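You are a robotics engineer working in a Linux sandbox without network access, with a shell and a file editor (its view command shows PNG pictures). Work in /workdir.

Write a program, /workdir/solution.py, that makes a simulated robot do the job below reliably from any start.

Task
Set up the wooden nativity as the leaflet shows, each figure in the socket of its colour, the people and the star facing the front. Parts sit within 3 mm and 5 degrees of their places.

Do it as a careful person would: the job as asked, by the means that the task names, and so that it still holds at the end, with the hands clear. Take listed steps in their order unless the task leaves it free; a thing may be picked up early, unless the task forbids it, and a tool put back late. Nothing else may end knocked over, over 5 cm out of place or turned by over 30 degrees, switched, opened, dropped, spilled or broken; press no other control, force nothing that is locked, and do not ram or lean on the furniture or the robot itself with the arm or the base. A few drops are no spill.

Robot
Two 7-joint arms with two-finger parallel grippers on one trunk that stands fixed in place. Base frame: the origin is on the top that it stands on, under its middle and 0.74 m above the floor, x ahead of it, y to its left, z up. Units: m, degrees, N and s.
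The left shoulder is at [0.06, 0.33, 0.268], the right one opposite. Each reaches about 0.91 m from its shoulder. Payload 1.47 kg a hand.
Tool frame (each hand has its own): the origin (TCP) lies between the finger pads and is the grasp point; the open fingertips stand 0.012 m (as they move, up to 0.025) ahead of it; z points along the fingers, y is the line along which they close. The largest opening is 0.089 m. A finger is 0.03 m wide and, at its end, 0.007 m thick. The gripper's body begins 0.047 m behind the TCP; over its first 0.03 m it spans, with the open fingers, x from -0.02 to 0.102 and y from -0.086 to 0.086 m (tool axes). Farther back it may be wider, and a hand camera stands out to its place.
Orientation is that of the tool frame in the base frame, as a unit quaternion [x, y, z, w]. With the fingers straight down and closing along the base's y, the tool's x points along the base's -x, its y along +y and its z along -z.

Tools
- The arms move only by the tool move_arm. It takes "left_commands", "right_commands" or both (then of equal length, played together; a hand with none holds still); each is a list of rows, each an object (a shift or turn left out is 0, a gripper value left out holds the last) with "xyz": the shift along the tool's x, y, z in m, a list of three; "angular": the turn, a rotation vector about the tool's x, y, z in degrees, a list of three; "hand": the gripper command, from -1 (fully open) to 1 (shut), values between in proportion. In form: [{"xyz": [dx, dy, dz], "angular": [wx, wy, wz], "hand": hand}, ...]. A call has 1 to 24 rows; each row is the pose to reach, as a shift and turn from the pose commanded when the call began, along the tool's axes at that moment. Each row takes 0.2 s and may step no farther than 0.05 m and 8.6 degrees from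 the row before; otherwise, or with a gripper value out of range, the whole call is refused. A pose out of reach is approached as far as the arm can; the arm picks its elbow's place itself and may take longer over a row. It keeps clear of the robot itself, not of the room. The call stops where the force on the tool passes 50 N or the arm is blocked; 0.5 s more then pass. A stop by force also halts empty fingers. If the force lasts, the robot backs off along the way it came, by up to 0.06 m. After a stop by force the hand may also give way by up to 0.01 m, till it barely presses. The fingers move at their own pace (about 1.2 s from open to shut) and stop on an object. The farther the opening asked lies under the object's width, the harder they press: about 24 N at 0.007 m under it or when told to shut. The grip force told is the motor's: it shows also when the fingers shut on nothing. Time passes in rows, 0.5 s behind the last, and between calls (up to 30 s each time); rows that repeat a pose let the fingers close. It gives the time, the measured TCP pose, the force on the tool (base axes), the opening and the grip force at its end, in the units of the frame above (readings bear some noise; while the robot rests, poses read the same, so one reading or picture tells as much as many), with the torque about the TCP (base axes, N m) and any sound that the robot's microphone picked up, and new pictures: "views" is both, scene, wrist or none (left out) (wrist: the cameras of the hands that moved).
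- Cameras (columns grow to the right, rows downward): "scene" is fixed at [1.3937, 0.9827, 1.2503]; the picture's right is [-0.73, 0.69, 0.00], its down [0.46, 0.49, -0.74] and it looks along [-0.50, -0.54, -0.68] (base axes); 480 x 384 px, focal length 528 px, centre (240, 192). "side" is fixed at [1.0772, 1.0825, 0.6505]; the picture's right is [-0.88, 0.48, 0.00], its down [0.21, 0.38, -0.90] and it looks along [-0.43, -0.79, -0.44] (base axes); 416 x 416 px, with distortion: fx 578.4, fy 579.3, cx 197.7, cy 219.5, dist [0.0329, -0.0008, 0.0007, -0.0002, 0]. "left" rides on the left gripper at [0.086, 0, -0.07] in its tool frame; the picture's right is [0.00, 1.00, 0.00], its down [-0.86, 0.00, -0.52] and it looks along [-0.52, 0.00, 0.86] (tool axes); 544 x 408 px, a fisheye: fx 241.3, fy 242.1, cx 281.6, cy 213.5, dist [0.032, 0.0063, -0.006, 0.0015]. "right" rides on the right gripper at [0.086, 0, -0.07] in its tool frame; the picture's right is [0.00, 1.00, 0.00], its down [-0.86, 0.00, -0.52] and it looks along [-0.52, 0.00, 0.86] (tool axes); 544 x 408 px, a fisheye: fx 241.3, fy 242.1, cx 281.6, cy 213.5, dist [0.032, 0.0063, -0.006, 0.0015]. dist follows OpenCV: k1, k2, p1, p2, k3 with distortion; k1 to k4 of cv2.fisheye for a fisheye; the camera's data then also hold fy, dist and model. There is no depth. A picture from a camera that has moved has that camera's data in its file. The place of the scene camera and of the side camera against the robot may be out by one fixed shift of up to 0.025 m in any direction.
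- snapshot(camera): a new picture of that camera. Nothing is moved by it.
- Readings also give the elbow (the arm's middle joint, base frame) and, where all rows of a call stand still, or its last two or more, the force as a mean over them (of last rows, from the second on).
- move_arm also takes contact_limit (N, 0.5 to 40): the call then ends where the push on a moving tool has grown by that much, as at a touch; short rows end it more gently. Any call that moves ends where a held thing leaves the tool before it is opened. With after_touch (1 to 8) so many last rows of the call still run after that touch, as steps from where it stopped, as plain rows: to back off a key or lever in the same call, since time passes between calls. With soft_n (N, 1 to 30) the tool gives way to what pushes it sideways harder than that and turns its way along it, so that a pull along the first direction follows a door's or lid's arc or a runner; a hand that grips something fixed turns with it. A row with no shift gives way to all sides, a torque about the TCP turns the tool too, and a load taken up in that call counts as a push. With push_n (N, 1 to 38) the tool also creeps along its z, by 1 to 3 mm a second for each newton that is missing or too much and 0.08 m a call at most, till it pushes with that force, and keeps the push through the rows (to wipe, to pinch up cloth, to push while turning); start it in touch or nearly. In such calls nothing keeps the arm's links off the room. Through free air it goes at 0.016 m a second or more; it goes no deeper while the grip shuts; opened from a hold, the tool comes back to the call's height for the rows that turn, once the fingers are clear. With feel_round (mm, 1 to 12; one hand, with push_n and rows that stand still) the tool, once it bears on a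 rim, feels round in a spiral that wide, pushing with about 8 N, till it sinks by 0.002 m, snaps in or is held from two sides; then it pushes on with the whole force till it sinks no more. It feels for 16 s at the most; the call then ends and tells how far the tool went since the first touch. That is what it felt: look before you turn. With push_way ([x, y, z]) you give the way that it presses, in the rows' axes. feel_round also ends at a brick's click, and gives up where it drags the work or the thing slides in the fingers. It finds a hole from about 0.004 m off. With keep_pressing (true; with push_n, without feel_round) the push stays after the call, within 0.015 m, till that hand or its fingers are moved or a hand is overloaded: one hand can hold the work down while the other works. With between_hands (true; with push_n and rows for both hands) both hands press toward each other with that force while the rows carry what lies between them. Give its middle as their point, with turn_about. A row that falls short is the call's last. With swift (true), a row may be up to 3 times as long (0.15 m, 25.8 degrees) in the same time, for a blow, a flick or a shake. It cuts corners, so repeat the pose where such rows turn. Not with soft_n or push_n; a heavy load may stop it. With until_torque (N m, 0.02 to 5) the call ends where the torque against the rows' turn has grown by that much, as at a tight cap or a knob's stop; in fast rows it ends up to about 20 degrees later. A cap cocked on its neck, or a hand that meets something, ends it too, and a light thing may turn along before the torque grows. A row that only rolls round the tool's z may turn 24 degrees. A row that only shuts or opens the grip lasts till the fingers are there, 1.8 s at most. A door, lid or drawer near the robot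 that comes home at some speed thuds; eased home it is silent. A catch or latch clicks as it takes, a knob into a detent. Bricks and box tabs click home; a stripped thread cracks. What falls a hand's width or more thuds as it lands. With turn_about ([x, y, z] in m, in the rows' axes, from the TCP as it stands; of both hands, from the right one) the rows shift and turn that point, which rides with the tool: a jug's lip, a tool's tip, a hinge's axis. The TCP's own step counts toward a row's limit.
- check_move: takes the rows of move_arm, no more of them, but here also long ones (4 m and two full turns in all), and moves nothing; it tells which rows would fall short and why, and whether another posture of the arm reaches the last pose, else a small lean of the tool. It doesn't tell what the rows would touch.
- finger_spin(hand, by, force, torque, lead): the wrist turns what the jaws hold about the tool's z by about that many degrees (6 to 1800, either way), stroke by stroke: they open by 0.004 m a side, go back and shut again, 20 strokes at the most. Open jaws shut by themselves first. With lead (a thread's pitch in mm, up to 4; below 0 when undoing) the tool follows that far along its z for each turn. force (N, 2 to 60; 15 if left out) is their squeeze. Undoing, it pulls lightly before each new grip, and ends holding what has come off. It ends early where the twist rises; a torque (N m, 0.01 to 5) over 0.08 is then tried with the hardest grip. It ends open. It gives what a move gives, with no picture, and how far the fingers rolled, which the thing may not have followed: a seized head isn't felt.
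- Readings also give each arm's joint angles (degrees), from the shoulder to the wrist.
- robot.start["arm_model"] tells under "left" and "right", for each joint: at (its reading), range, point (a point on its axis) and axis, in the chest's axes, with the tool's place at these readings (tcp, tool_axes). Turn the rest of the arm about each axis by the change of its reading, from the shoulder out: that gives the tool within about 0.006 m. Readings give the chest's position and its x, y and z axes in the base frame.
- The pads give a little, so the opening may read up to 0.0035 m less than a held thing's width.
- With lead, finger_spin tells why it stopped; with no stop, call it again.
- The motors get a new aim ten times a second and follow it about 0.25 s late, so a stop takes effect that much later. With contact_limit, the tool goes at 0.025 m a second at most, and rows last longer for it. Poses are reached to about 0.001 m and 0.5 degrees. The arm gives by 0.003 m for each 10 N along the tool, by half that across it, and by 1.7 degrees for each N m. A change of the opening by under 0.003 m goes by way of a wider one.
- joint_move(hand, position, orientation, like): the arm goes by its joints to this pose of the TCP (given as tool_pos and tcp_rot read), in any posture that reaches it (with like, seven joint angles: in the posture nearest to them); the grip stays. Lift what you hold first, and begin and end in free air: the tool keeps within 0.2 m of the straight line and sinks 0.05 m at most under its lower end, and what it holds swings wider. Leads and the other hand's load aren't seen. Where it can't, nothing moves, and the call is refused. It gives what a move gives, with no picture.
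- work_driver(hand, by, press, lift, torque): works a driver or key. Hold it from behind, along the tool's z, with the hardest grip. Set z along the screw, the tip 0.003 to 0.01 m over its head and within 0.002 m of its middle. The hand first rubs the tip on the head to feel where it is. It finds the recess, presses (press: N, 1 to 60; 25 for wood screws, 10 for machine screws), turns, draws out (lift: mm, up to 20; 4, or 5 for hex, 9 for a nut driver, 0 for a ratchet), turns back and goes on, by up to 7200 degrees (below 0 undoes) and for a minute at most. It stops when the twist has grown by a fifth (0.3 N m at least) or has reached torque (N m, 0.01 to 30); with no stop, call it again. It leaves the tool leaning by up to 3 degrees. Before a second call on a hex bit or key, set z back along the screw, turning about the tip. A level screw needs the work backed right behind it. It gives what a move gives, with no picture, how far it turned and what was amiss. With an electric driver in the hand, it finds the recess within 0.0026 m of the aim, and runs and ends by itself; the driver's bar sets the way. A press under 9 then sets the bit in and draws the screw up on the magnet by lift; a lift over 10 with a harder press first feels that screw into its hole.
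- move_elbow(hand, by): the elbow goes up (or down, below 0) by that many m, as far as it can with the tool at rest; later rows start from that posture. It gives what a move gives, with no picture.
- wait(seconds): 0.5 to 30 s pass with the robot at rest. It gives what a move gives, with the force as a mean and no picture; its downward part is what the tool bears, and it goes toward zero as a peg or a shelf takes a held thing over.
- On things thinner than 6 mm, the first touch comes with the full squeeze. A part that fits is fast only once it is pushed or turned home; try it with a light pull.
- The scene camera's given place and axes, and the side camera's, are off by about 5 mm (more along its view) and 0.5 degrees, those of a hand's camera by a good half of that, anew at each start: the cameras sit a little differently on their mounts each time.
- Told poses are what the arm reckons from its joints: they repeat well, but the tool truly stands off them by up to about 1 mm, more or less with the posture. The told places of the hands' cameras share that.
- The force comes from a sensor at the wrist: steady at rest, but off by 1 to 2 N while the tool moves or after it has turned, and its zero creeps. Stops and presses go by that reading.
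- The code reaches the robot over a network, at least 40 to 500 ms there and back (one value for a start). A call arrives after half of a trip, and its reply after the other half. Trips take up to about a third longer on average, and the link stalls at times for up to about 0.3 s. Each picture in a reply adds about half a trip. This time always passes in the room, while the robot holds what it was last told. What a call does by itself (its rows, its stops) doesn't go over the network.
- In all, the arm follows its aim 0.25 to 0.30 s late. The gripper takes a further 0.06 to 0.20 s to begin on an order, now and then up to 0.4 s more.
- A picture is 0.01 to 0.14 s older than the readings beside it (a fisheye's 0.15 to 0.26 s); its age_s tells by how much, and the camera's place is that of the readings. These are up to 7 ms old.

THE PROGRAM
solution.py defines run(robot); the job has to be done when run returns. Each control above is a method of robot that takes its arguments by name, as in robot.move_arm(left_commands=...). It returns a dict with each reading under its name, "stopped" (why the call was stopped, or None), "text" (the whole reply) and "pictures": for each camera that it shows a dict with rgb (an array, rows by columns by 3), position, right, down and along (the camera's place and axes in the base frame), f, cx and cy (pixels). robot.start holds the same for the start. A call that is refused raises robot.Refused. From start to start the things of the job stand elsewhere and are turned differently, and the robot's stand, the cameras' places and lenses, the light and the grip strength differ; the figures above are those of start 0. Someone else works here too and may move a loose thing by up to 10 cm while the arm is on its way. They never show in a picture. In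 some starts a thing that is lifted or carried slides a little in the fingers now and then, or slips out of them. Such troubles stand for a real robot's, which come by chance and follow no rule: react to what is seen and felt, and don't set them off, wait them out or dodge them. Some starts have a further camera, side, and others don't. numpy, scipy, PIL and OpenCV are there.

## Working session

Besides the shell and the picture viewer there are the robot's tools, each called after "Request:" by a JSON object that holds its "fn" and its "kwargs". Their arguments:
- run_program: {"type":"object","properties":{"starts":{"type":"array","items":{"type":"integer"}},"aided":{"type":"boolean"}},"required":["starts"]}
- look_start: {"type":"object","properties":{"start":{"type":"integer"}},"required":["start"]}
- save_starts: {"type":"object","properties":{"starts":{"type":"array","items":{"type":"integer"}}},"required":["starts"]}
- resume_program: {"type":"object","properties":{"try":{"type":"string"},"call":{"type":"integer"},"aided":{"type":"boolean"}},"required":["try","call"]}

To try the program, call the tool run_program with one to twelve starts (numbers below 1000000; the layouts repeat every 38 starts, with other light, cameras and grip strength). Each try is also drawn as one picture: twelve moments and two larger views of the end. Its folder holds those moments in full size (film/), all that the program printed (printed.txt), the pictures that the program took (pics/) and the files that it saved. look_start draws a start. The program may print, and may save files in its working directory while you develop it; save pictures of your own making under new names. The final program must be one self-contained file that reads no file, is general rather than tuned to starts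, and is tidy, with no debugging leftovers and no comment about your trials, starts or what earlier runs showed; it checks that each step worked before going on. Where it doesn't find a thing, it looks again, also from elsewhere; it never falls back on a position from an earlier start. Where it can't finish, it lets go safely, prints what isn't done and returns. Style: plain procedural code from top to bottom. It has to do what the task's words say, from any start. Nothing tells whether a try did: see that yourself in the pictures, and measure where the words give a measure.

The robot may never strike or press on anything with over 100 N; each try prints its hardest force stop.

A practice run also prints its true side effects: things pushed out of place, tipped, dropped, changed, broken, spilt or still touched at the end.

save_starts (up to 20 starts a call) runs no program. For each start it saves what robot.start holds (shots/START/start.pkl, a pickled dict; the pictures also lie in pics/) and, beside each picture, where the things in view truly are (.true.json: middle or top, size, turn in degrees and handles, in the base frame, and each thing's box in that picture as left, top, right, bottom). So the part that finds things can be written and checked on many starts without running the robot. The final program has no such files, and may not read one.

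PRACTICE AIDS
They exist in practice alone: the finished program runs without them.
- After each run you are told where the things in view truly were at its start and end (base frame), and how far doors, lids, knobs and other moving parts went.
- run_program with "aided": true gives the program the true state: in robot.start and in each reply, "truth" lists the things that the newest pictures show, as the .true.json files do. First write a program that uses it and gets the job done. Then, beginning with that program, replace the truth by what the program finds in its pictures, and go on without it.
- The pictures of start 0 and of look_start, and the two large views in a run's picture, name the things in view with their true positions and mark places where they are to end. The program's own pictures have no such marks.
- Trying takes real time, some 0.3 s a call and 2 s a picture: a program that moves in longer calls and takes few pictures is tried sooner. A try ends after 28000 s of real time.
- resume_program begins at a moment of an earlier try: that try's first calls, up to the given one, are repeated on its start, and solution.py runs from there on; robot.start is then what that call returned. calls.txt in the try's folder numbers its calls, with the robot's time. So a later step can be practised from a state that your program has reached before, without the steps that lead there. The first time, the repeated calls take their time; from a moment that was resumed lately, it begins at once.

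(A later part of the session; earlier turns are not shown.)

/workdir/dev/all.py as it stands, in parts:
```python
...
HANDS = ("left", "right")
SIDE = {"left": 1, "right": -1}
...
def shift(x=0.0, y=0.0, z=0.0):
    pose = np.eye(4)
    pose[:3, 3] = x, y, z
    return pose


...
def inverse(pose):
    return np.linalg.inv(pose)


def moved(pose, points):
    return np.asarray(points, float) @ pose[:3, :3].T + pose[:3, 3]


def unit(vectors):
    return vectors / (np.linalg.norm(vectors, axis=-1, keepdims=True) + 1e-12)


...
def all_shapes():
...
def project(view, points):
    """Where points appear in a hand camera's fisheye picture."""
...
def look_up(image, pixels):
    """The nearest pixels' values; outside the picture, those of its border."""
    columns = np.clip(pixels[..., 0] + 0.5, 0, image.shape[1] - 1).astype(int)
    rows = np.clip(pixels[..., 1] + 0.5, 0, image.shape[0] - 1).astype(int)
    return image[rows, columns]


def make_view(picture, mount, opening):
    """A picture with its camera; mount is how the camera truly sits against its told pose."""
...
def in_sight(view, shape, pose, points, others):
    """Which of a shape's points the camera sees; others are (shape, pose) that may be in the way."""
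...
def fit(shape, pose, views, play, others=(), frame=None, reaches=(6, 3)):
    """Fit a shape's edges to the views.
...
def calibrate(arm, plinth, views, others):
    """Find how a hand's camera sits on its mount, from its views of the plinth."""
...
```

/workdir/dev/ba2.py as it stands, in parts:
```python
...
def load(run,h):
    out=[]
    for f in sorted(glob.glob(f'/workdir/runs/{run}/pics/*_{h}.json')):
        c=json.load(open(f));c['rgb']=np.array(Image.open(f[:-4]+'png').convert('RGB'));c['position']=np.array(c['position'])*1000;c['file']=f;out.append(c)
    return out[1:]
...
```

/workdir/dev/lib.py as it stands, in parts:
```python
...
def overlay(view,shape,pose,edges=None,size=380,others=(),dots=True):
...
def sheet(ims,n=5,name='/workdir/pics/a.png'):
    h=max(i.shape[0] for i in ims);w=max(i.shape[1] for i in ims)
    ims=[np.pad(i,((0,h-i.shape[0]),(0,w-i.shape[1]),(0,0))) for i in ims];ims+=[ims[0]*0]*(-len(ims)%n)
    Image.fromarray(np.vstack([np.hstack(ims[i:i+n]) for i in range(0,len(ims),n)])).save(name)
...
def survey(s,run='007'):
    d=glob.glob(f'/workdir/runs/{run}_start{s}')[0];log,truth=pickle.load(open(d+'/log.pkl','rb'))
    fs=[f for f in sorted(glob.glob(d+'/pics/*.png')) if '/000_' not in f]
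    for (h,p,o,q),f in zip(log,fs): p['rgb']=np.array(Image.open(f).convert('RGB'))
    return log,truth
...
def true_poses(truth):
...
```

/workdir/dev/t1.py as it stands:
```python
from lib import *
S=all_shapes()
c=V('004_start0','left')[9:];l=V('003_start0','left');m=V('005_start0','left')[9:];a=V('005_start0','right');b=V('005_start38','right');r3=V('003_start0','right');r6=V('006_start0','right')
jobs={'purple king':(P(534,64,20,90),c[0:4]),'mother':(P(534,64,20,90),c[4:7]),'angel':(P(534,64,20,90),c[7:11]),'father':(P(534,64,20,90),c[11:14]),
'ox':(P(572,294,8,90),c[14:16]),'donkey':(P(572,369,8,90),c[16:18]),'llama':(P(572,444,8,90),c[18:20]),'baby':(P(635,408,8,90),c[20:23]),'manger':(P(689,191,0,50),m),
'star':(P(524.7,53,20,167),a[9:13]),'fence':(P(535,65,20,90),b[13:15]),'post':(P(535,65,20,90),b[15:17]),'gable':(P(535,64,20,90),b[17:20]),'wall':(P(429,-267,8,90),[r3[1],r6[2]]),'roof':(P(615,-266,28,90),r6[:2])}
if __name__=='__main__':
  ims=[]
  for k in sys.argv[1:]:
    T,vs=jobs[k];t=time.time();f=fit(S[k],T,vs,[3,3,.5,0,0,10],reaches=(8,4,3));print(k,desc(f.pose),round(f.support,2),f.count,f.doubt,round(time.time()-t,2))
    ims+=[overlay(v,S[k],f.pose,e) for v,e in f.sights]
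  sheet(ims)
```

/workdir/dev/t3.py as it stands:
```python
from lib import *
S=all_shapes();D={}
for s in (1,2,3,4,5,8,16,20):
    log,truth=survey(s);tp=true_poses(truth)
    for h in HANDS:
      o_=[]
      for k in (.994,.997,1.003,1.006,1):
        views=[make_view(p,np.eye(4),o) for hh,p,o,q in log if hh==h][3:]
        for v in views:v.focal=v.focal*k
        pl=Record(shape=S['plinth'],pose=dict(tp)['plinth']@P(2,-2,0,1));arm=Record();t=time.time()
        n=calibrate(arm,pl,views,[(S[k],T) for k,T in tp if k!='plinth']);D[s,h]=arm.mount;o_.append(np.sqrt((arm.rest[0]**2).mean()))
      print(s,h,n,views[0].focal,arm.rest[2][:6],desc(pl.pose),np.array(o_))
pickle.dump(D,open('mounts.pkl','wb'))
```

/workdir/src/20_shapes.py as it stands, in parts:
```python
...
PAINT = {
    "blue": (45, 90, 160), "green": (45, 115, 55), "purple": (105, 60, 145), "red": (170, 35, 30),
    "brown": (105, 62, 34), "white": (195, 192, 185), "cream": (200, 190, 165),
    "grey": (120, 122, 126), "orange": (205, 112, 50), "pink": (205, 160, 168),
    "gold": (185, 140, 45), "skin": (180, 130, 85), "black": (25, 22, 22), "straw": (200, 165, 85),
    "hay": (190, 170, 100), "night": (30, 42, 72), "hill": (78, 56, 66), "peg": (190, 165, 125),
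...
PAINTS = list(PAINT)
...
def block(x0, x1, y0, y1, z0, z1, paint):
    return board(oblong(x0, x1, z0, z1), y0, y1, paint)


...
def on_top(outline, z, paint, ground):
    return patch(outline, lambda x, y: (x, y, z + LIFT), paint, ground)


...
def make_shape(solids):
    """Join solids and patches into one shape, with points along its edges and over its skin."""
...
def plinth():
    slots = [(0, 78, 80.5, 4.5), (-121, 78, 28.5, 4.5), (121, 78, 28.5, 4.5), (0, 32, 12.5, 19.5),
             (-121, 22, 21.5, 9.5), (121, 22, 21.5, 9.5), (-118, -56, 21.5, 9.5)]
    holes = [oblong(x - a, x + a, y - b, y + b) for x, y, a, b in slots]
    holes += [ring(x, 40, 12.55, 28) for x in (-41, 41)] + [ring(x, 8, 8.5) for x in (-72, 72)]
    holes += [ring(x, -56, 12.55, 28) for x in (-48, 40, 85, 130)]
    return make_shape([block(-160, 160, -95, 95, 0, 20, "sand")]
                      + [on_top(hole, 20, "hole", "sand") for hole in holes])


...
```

```bash
cd /workdir/dev; cat > t4.py <<'E'
from lib import *
S=all_shapes();D=pickle.load(open('mounts.pkl','rb'))
for s,h in ((4,'left'),(5,'left'),(3,'right'),(1,'left')):
    log,truth=survey(s);tp=true_poses(truth);L=[l for l in log if l[0]==h][3:]
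    views=[make_view(p,np.eye(4),o) for hh,p,o,q in L]
    pl=Record(shape=S['plinth'],pose=dict(tp)['plinth']);arm=Record();oth=[(S[k],T) for k,T in tp if k!='plinth']
    calibrate(arm,pl,views,oth);print(s,h)
    for v,l in zip(views,L):
        f=fit(pl.shape,pl.pose,[v],(3,3,3,.5,.5,.5),oth,frame=shift(*v.pose[:3,3]));print(f.change,np.sqrt(np.diag(f.doubt))[[0,2,3]],l[1].get('age_s'),l[3].round())
E
python3 t4.py; head -12 ../runs/007_start4/calls.txt | cut -c1-100
```

```text
4 left
[ 1.29 -0.05 -8.5  -0.69  0.81  0.24] [0.74 0.71 0.09] 0.174 [ 14.  13.   1. 106.  -0.  62.  -5.]
[-0.33  0.95  0.65  0.02 -0.11  0.08] [0.44 0.26 0.08] 0.196 [36. 26.  2. 92. -1. 62. 39.]
[ 0.63  0.03  0.14 -0.02  0.13 -0.04] [0.47 0.15 0.06] 0.181 [ 38.  27.   2.  94.  -1.  59. -50.]
[ 0.09 -0.13  0.15  0.04 -0.09 -0.13] [0.86 0.27 0.09] 0.178 [ 40.  22.  -0.  93.  -8.  72. 132.]
[ 0.57 -0.06 -0.7   0.01  0.28 -0.03] [0.22 0.26 0.05] 0.188 [25. 30.  1. 93. 20. 66. 60.]
5 left
[ 1.09  0.02 -9.25 -0.65  0.86  0.34] [0.78 0.74 0.1 ] 0.192 [ 14.  13.   2. 106.  -0.  61.  -4.]
[-0.29  0.4   0.85 -0.07 -0.13  0.01] [0.48 0.28 0.08] 0.185 [37. 26.  1. 92. -1. 62. 39.]
[ 0.46  0.44  0.22 -0.06  0.05 -0.01] [0.5  0.16 0.07] 0.201 [ 38.  27.   2.  94.  -1.  59. -50.]
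[ 0.23  0.3   0.1  -0.06 -0.02 -0.08] [0.91 0.28 0.1 ] 0.185 [ 40.  22.  -0.  92.  -8.  72. 132.]
[ 0.4   0.   -0.91  0.08  0.28 -0.03] [0.24 0.27 0.06] 0.189 [25. 30.  0. 93. 20. 66. 60.]
3 right
[-0.31 -1.46 -5.93  0.65  0.37 -0.22] [0.64 0.62 0.09] 0.185 [ 12.  13.   3. 106.  -1.  62.  -4.]
[-0.48 -0.27  0.23 -0.02 -0.1  -0.04] [0.44 0.25 0.08] 0.181 [35. 23.  2. 96. -1. 61. 37.]
[ 0.61 -0.16  0.63  0.07  0.03 -0.07] [0.48 0.15 0.06] 0.191 [ 36.  24.   2.  98.  -1.  58. -52.]
[-0.07  0.23  0.39 -0.05 -0.16  0.06] [0.83 0.26 0.09] 0.187 [ 40.  19.  -3.  96.  -7.  71. 130.]
[ 0.54 -0.08 -0.8   0.01  0.2   0.17] [0.21 0.25 0.05] 0.176 [24. 28.  0. 96. 20. 65. 59.]
1 left
[ 1.08  0.56 -2.05 -0.23  0.22 -0.07] [0.5  0.48 0.13] 0.193 [ 14.  13.   2. 106.  -1.  61.  -4.]
[ 0.09 -0.5   0.28 -0.09  0.06 -0.02] [0.32 0.17 0.13] 0.187 [30. 21.  1. 99. -1. 60. 31.]
[0.37 0.27 0.05 0.02 0.03 0.02] [0.34 0.22 0.1 ] 0.193 [ 31.  22.   1. 102.  -1.  57. -58.]
[-0.92 -0.75 -0.63  0.11 -0.04  0.01] [0.7  0.37 0.13] 0.173 [ 34.  16.  -2. 101.  -8.  69. 125.]
[ 0.43  0.65  0.68  0.16 -0.02  0.04] [0.25 0.26 0.07] 0.168 [17. 29.  0. 94. 19. 68. 54.]
1 3.9 s joint_move
2 4.0 s snapshot
3 7.8 s joint_move
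4 8.0 s snapshot
5 9.7 s joint_move
6 11.9 s joint_move
7 12.1 s snapshot
8 14.3 s joint_move
9 14.5 s snapshot
10 17.7 s joint_move
11 17.9 s snapshot
12 19.8 s joint_move
```

```bash
cd /workdir/dev; cat > t4.py <<'E'
from lib import *
S=all_shapes();ims=[]
for s,h in ((4,'left'),(3,'right')):
    log,truth=survey(s);tp=true_poses(truth);L=[l for l in log if l[0]==h][3:]
    views=[make_view(p,np.eye(4),o) for hh,p,o,q in L]
    pl=Record(shape=S['plinth'],pose=dict(tp)['plinth']);arm=Record();oth=[(S[k],T) for k,T in tp if k!='plinth']
    calibrate(arm,pl,views[1:],oth);print(s,h,np.sqrt((arm.rest[0]**2).mean()),arm.rest[2]);views[0].pose=views[0].told@arm.mount
    ims+=[overlay(v,pl.shape,pl.pose,size=900) for v in views[:1]]
sheet(ims,2)
E
python3 t4.py
```

```text
4 left 0.755833836906635 [ 1.73  0.47 -0.83  0.04  0.17  0.2   0.   -0.01  0.01]
3 right 0.7440165863285291 [-2.04  0.81  2.83  0.06  0.03 -0.34 -0.    0.    0.01]
```

View /workdir/pics/a.png

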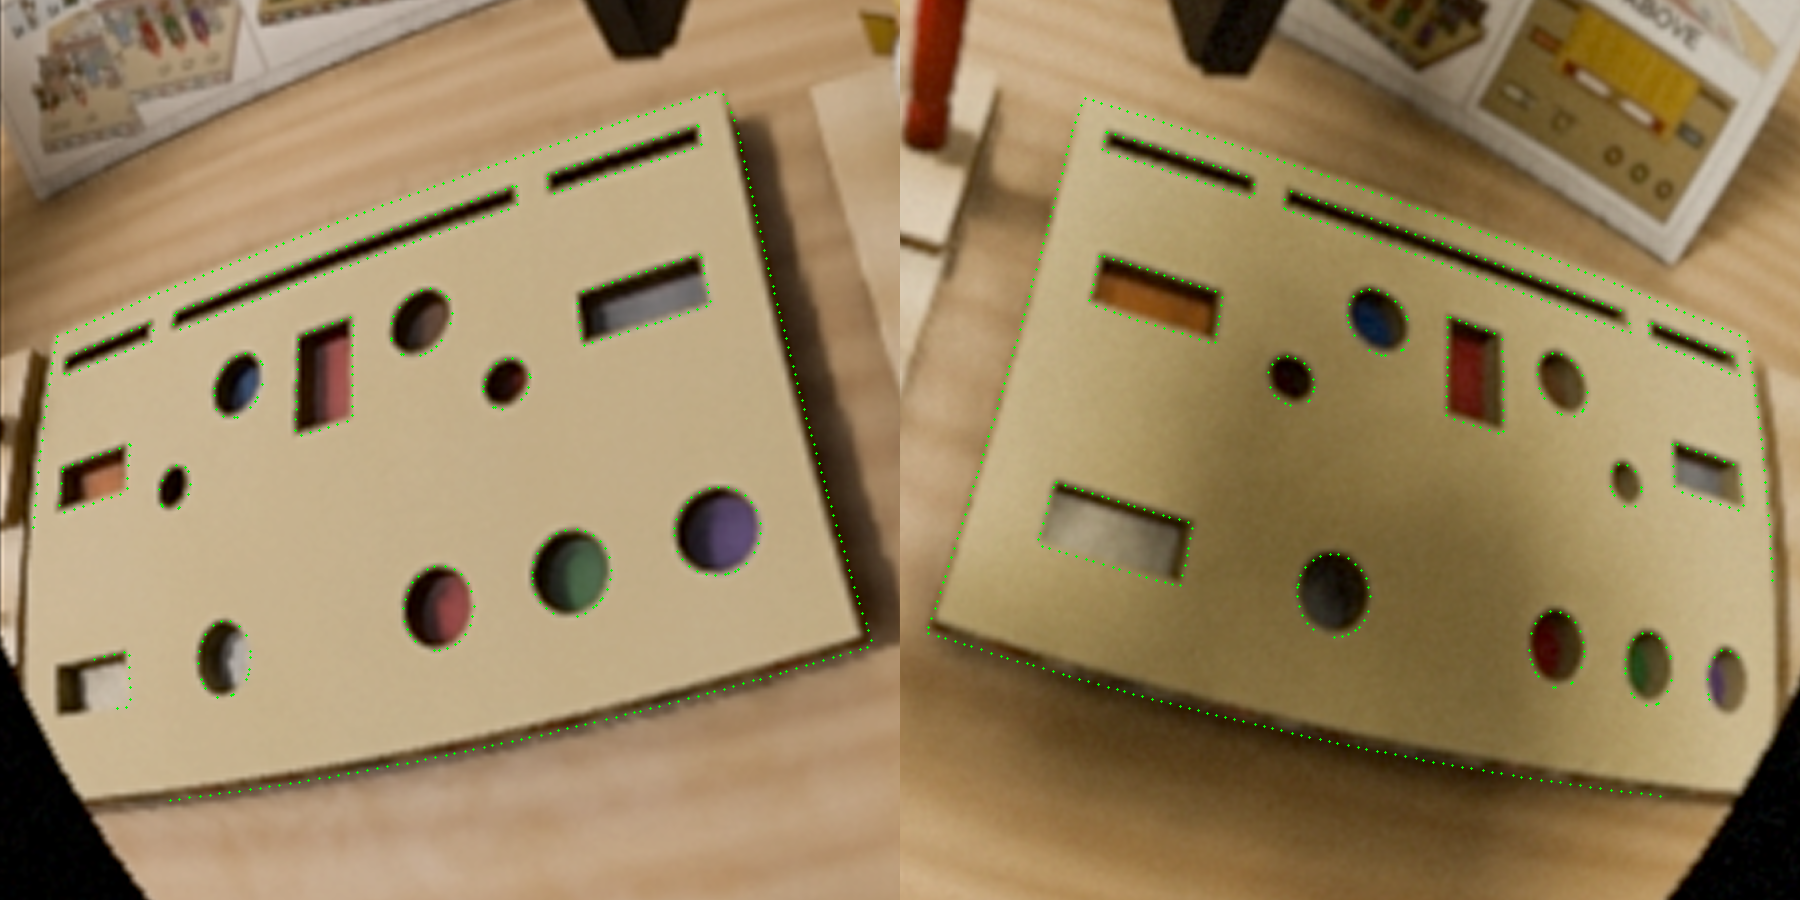

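```bash
cd /workdir; python3 - <<'E'
f='/workdir/src/20_shapes.py';s=open(f).read()
s=s.replace('''    return make_shape([block(-160, 160, -95, 95, 0, 20, "sand")]
                      + [on_top(hole, 20, "hole", "sand") for hole in holes])
''','''    shape = make_shape([block(-160, 160, -95, 95, 0, 20, "sand")]
                       + [on_top(hole, 20, "hole", "sand") for hole in holes])
    shape.edges.lengths *= shape.edges.flat  # The outer edges are rounded: only the sockets are fitted.
    return shape
''');open(f,'w').write(s)
E
cd dev; python3 t3.py; cat > t5.py <<'E'
from lib import *
S=all_shapes();D=pickle.load(open('mounts.pkl','rb'));C={p:[] for p in PAINTS}
for s in (1,2,3,4,5,8,16,20):
    log,truth=survey(s);tp=true_poses(truth);tp+=[('ox',dict(tp)['llama']@shift(-150)),('donkey',dict(tp)['llama']@shift(-75))]
    for h in HANDS:
        views=[make_view(p,D[s,h],o) for hh,p,o,q in log if hh==h];B=[]
        G=np.array(list(itertools.product(range(300,720,10),range(-550,550,10),[0])),float)
        for v in views:
            px=project(v,G);ok=look_up(v.clear,px);b=np.median(look_up(v.rgb,px[ok]),0)*255;B.append(b)
        B=np.array(B);print(s,h,B.mean(0).round(),B[:,1].round(),(B/B[:,1:2]).std(0)*100)
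        for v in views:
            for k,T in tp:
                sk=S[k].skin;eye=moved(inverse(T),v.pose[:3,3])
                if np.linalg.norm(eye)>330:continue
                m=((unit(eye-sk.points)*sk.normals).sum(1)>.45)&in_sight(v,S[k],T,sk.points,[(S[a],b) for a,b in tp if b is not T])
                c=look_up(v.rgb,project(v,moved(T,sk.points)))*255/B[0]*(170,138,103)
                for i in np.unique(sk.paints[m]):C[PAINTS[i]].append(c[m&(sk.paints==i)])
ims=[]
for p,c in C.items():
    if not c:continue
    c=np.concatenate(c);c=c[np.argsort(c.sum(1))];n=len(c)
    print(p,n,PAINT[p],[np.median(c[int(a*n):int(b*n)+1],0).round().astype(int).tolist() for a,b in((.03,.15),(.25,.4),(.45,.6),(.7,.8),(.88,.97))])
E
python3 t5.py
```

```text
1 left 5 [241.3 242.1] [-0.87 -1.39 -0.86  0.02 -0.17 -0.06] (536.5,41.9,0.0) yaw -178.2 tilt 0.0 [1.   0.98 1.03 1.09 0.99]
1 right 5 [241.3 242.1] [ 1.67  2.72  2.46  0.1  -0.2   0.21] (534.7,42.7,0.0) yaw -178.3 tilt 0.0 [1.   0.93 0.92 0.97 0.9 ]
2 left 5 [241.3 242.1] [-0.34  0.42 -3.24  0.22  0.06  0.27] (462.0,15.0,0.0) yaw 90.0 tilt 0.0 [0.65 0.52 0.44 0.52 0.45]
2 right 5 [241.3 242.1] [-2.12  1.96 -1.25 -0.17 -0.25  0.41] (463.7,14.9,0.0) yaw 89.8 tilt 0.0 [0.6  0.57 0.71 0.85 0.61]
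3 left 5 [241.3 242.1] [-2.41  3.74  5.86 -0.16 -0.14  0.25] (512.1,13.9,0.0) yaw 89.9 tilt 0.0 [0.87 0.79 0.78 0.85 0.75]
3 right 5 [241.3 242.1] [-1.15  0.66  2.96  0.04 -0.17  0.01] (513.3,15.7,0.0) yaw 90.0 tilt 0.0 [0.6  0.53 0.6  0.73 0.52]
4 left 5 [241.3 242.1] [ 1.48  0.22 -0.49  0.    0.21  0.06] (512.7,-36.2,0.0) yaw 89.9 tilt 0.0 [0.93 0.79 0.65 0.67 0.69]
4 right 5 [241.3 242.1] [ 1.39  0.53 -9.03 -0.11 -0.31 -0.11] (513.4,-33.5,0.0) yaw 90.0 tilt 0.0 [0.58 0.55 0.66 0.78 0.58]
5 left 5 [241.3 242.1] [-2.12  1.34 -5.28  0.01 -0.17 -0.04] (512.5,-35.6,0.0) yaw 89.8 tilt 0.0 [0.72 0.56 0.42 0.49 0.46]
5 right 5 [241.3 242.1] [ 1.61  2.06 -6.62  0.11 -0.02  0.26] (512.9,-34.9,0.0) yaw 89.9 tilt 0.0 [0.59 0.58 0.69 0.82 0.62]
8 left 5 [241.3 242.1] [ 3.22 -0.75  6.51 -0.13 -0.28 -0.25] (539.4,-76.0,0.0) yaw -168.3 tilt 0.0 [1.02 0.8  0.51 0.48 0.63]
8 right 5 [241.3 242.1] [-0.61  0.11 -1.28  0.33  0.13  0.07] (541.5,-76.2,0.0) yaw -168.3 tilt 0.0 [0.88 0.84 0.8  0.82 0.8 ]
16 left 5 [241.3 242.1] [ 1.58  0.03 -2.63  0.37 -0.02 -0.55] (479.5,-118.8,0.0) yaw 6.5 tilt 0.0 [0.76 0.68 0.78 0.92 0.68]
16 right 5 [241.3 242.1] [ 4.15 -1.28 -8.11  0.04 -0.12 -0.07] (480.9,-120.0,0.0) yaw 6.3 tilt 0.0 [0.72 0.66 0.59 0.6  0.61]
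20 left 5 [241.3 242.1] [ 0.91  2.15  4.82 -0.01 -0.29  0.39] (540.6,19.0,0.0) yaw -6.4 tilt 0.0 [1.   0.93 0.86 0.88 0.88]
20 right 5 [241.3 242.1] [ 1.7   1.6  -2.49  0.14  0.08  0.17] (539.6,19.7,0.0) yaw -6.4 tilt 0.0 [0.72 0.72 0.87 1.01 0.77]
1 left [150. 121.  85.] [103. 130. 120. 118. 111. 122. 127. 140.] [2.92 0.   3.22]
1 right [138. 109.  70.] [115. 103. 139.  96.  93. 114. 115.  99.] [3.22 0.   2.94]
2 left [176. 146. 110.] [142. 153. 144. 158. 122. 144. 150. 156.] [3.1 0.  3.2]
2 right [174. 139.  96.] [147. 135. 158. 140. 125. 150. 150. 111.] [3.32 0.   3.79]
3 left [159. 133.  95.] [127. 139. 127. 131. 116. 126. 142. 157.] [3.16 0.   3.21]
3 right [160. 128.  85.] [129. 123. 156. 130. 105. 136. 138. 110.] [3.08 0.   3.38]
4 left [145. 112.  75.] [108. 112.  99. 120.  99. 111. 115. 129.] [2.57 0.   2.98]
4 right [140. 111.  72.] [107. 111. 129. 109. 103. 125. 107.  94.] [2.83 0.   2.53]
5 left [155. 127.  92.] [118. 137. 117. 132. 126. 127. 127. 135.] [2.08 0.   3.48]
5 right [172. 142. 100.] [148. 148. 167. 135. 122. 144. 151. 124.] [3.36 0.   4.21]
8 left [158. 128.  92.] [121. 126. 131. 127. 118. 133. 137. 130.] [1.35 0.   2.3 ]
8 right [136. 108.  71.] [113.  97. 125. 101.  97. 122. 118.  95.] [4.28 0.   3.66]
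16 left [148. 121.  84.] [113. 119. 106. 112. 122. 123. 125. 145.] [2.36 0.   2.45]
16 right [141. 110.  73.] [ 95. 105. 128. 111. 108. 125. 121.  89.] [4.14 0.   4.51]
20 left [171. 143. 105.] [133. 142. 133. 143. 127. 147. 151. 167.] [2.4  0.   2.65]
20 right [154. 124.  86.] [125. 130. 144. 126. 101. 123. 133. 112.] [3.31 0.   3.34]
blue 463 (45, 90, 160) [[14, 20, 30], [18, 27, 44], [21, 43, 68], [22, 61, 117], [54, 91, 154]]
green 1007 (45, 115, 55) [[9, 9, 0], [18, 18, 1], [25, 28, 3], [39, 40, 13], [69, 81, 44]]
purple 541 (105, 60, 145) [[30, 13, 25], [40, 20, 39], [56, 29, 52], [74, 42, 98], [100, 60, 138]]
red 3341 (170, 35, 30) [[54, 6, 0], [75, 12, 0], [96, 17, 1], [137, 39, 21], [185, 109, 102]]
brown 2986 (105, 62, 34) [[20, 6, 0], [45, 22, 3], [61, 32, 6], [104, 72, 44], [166, 136, 117]]
white 2069 (195, 192, 185) [[87, 71, 52], [164, 149, 140], [189, 183, 186], [212, 211, 225], [249, 253, 287]]
cream 553 (200, 190, 165) [[114, 94, 64], [151, 132, 105], [191, 178, 164], [200, 191, 180], [217, 207, 205]]
grey 862 (120, 122, 126) [[39, 35, 28], [54, 48, 42], [75, 72, 69], [123, 112, 106], [153, 151, 154]]
orange 1266 (205, 112, 50) [[62, 24, 0], [99, 43, 1], [144, 71, 8], [201, 117, 59], [211, 136, 93]]
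gold 3533 (185, 140, 45) [[83, 51, 1], [125, 81, 5], [150, 103, 12], [180, 145, 81], [233, 209, 186]]
skin 384 (180, 130, 85) [[70, 35, 6], [90, 52, 18], [110, 71, 33], [162, 112, 68], [191, 141, 102]]
black 122 (25, 22, 22) [[39, 15, 0], [54, 28, 8], [65, 43, 21], [83, 66, 47], [114, 100, 105]]
straw 16497 (200, 165, 85) [[114, 81, 9], [184, 147, 82], [198, 169, 124], [214, 184, 142], [231, 202, 163]]
night 101 (30, 42, 72) [[13, 18, 28], [13, 18, 31], [14, 20, 33], [15, 22, 37], [64, 51, 43]]
hill 136 (78, 56, 66) [[33, 22, 11], [36, 22, 14], [39, 23, 21], [42, 26, 26], [53, 32, 33]]
peg 232 (190, 165, 125) [[84, 49, 20], [117, 82, 42], [138, 103, 65], [161, 127, 92], [201, 174, 148]]
sand 36119 (185, 172, 128) [[101, 82, 48], [176, 159, 129], [189, 172, 145], [202, 185, 158], [221, 205, 181]]
hole 6993 (45, 28, 20) [[15, 6, 0], [44, 26, 12], [79, 51, 33], [117, 85, 67], [171, 148, 132]]
```

```bash
cd /workdir/dev; cat > t5.py <<'E'
from t1 import *
import collections
D=pickle.load(open('mounts.pkl','rb'));C=collections.defaultdict(list)
def grab(v,k,T,oth):
    sk=S[k].skin;eye=moved(inverse(T),v.pose[:3,3])
    if np.linalg.norm(eye)>(400 if k in('wall','father') else 340):return
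    m=((unit(eye-sk.points)*sk.normals).sum(1)>.35)&in_sight(v,S[k],T,sk.points,oth)&((sk.points[:,2]>13)|(k not in('wall','post','fence')))
    c=look_up(v.rgb,project(v,moved(T,sk.points)))*255
    for i in np.unique(sk.paints[m]):C[PAINTS[i],k].append(c[m&(sk.paints==i)])
for s in (1,2,3,4,5,8,16,20):
    log,truth=survey(s);tp=true_poses(truth);tp+=[('ox',dict(tp)['llama']@shift(-150)),('donkey',dict(tp)['llama']@shift(-75))]
    for h in HANDS:
        views=[make_view(p,D[s,h],o) for hh,p,o,q in log if hh==h]
        for k,T in tp:
            if k!='plinth' and T[1,3]*SIDE[h]<0:continue
            oth=[(S[a],b) for a,b in tp if b is not T];F=fit(S[k],T,views,[2,2,0,0,0,2],oth).pose
            for v in views:grab(v,k,F,oth)
for k in('baby','manger'):
    for v in jobs[k][1]+l:grab(v,k,jobs[k][0],[])
ims=[]
for p,c in sorted(C.items()):
    c=np.concatenate(c);c=c[np.argsort(c.sum(1))];n=len(c)
    if n<250:continue
    print(p,n,[tuple(np.median(c[int(a*n):int(b*n)+1],0).round().astype(int).tolist()) for a,b in((.02,.1),(.3,.45),(.65,.8),(.88,.96))])
    im=np.full((200,380,3),128,'u1');cv2.putText(im,' '.join(p),(0,12),0,.5,(255,255,255))
    for q in c[::max(1,n//1500)]:
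        L=np.log(q+12);y=int(199-(L.mean()-2.5)*60)
        cv2.circle(im,(int(80+(L[0]-L[1])*70),y),1,q.tolist(),-1);cv2.circle(im,(int(260+(L[1]-L[2])*55),y),1,q.tolist(),-1)
    ims.append(im)
sheet(ims);pickle.dump(dict(C),open('colours.pkl','wb'))
E
python3 t5.py
```

```text
('blue', 'mother') 781 [(14, 16, 21), (24, 29, 38), (26, 54, 88), (47, 77, 116)]
('brown', 'father') 1903 [(25, 8, 0), (43, 21, 1), (70, 39, 7), (96, 61, 27)]
('brown', 'fence') 2741 [(12, 3, 0), (41, 20, 2), (68, 39, 13), (130, 92, 58)]
('brown', 'manger') 762 [(21, 6, 0), (49, 26, 4), (115, 79, 41), (155, 118, 80)]
('cream', 'llama') 1701 [(75, 57, 28), (127, 108, 77), (165, 153, 130), (183, 173, 152)]
('gold', 'angel') 476 [(75, 49, 5), (119, 82, 10), (132, 102, 62), (178, 143, 81)]
('gold', 'purple king') 441 [(45, 24, 5), (94, 63, 8), (130, 91, 20), (164, 130, 63)]
('gold', 'red king') 471 [(49, 22, 0), (109, 73, 10), (148, 109, 21), (177, 141, 61)]
('gold', 'star') 3082 [(68, 40, 0), (117, 74, 5), (153, 113, 53), (207, 186, 150)]
('green', 'donkey') 432 [(7, 6, 0), (23, 20, 3), (54, 61, 28), (82, 90, 50)]
('green', 'llama') 703 [(9, 8, 0), (19, 22, 1), (39, 42, 14), (82, 78, 43)]
('green', 'ox') 598 [(5, 5, 0), (15, 14, 0), (25, 24, 4), (57, 53, 24)]
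('green', 'wall') 1456 [(11, 11, 0), (19, 20, 0), (27, 27, 2), (39, 33, 9)]
('grey', 'donkey') 1453 [(29, 24, 16), (51, 45, 35), (100, 95, 82), (136, 132, 127)]
('hill', 'wall') 2261 [(19, 10, 8), (28, 17, 13), (37, 22, 19), (44, 28, 24)]
('hole', 'plinth') 7438 [(10, 3, 0), (44, 27, 13), (93, 66, 46), (141, 111, 87)]
('night', 'wall') 4815 [(6, 8, 14), (11, 15, 21), (18, 21, 27), (48, 40, 37)]
('orange', 'ox') 1587 [(51, 19, 0), (89, 37, 1), (164, 90, 33), (190, 124, 82)]
('peg', 'post') 358 [(68, 35, 8), (100, 68, 30), (135, 101, 61), (165, 133, 93)]
('pink', 'baby') 801 [(84, 44, 31), (128, 84, 70), (168, 124, 115), (190, 150, 144)]
('purple', 'purple king') 1143 [(24, 10, 14), (38, 19, 29), (62, 34, 60), (91, 56, 106)]
('red', 'father') 731 [(53, 1, 0), (90, 8, 1), (152, 29, 14), (161, 62, 38)]
('red', 'gable') 783 [(37, 9, 1), (121, 53, 39), (164, 88, 75), (194, 107, 94)]
('red', 'post') 3546 [(45, 5, 0), (69, 11, 0), (106, 23, 2), (136, 55, 39)]
('red', 'red king') 844 [(44, 4, 0), (60, 7, 0), (92, 11, 1), (129, 25, 8)]
('sand', 'plinth') 38953 [(82, 64, 31), (159, 139, 102), (178, 162, 126), (191, 176, 141)]
('skin', 'father') 273 [(57, 26, 4), (69, 36, 7), (87, 52, 12), (135, 73, 40)]
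('straw', 'roof') 17498 [(97, 67, 4), (167, 136, 82), (194, 163, 111), (219, 186, 135)]
('white', 'angel') 997 [(58, 40, 19), (113, 92, 70), (156, 145, 131), (180, 174, 164)]
('white', 'gable') 1590 [(71, 53, 30), (171, 160, 145), (198, 191, 177), (211, 204, 192)]
('white', 'mother') 584 [(52, 46, 36), (165, 160, 149), (185, 184, 177), (193, 191, 187)]
('white', 'wall') 2076 [(84, 65, 43), (149, 135, 115), (192, 181, 165), (214, 208, 196)]
```

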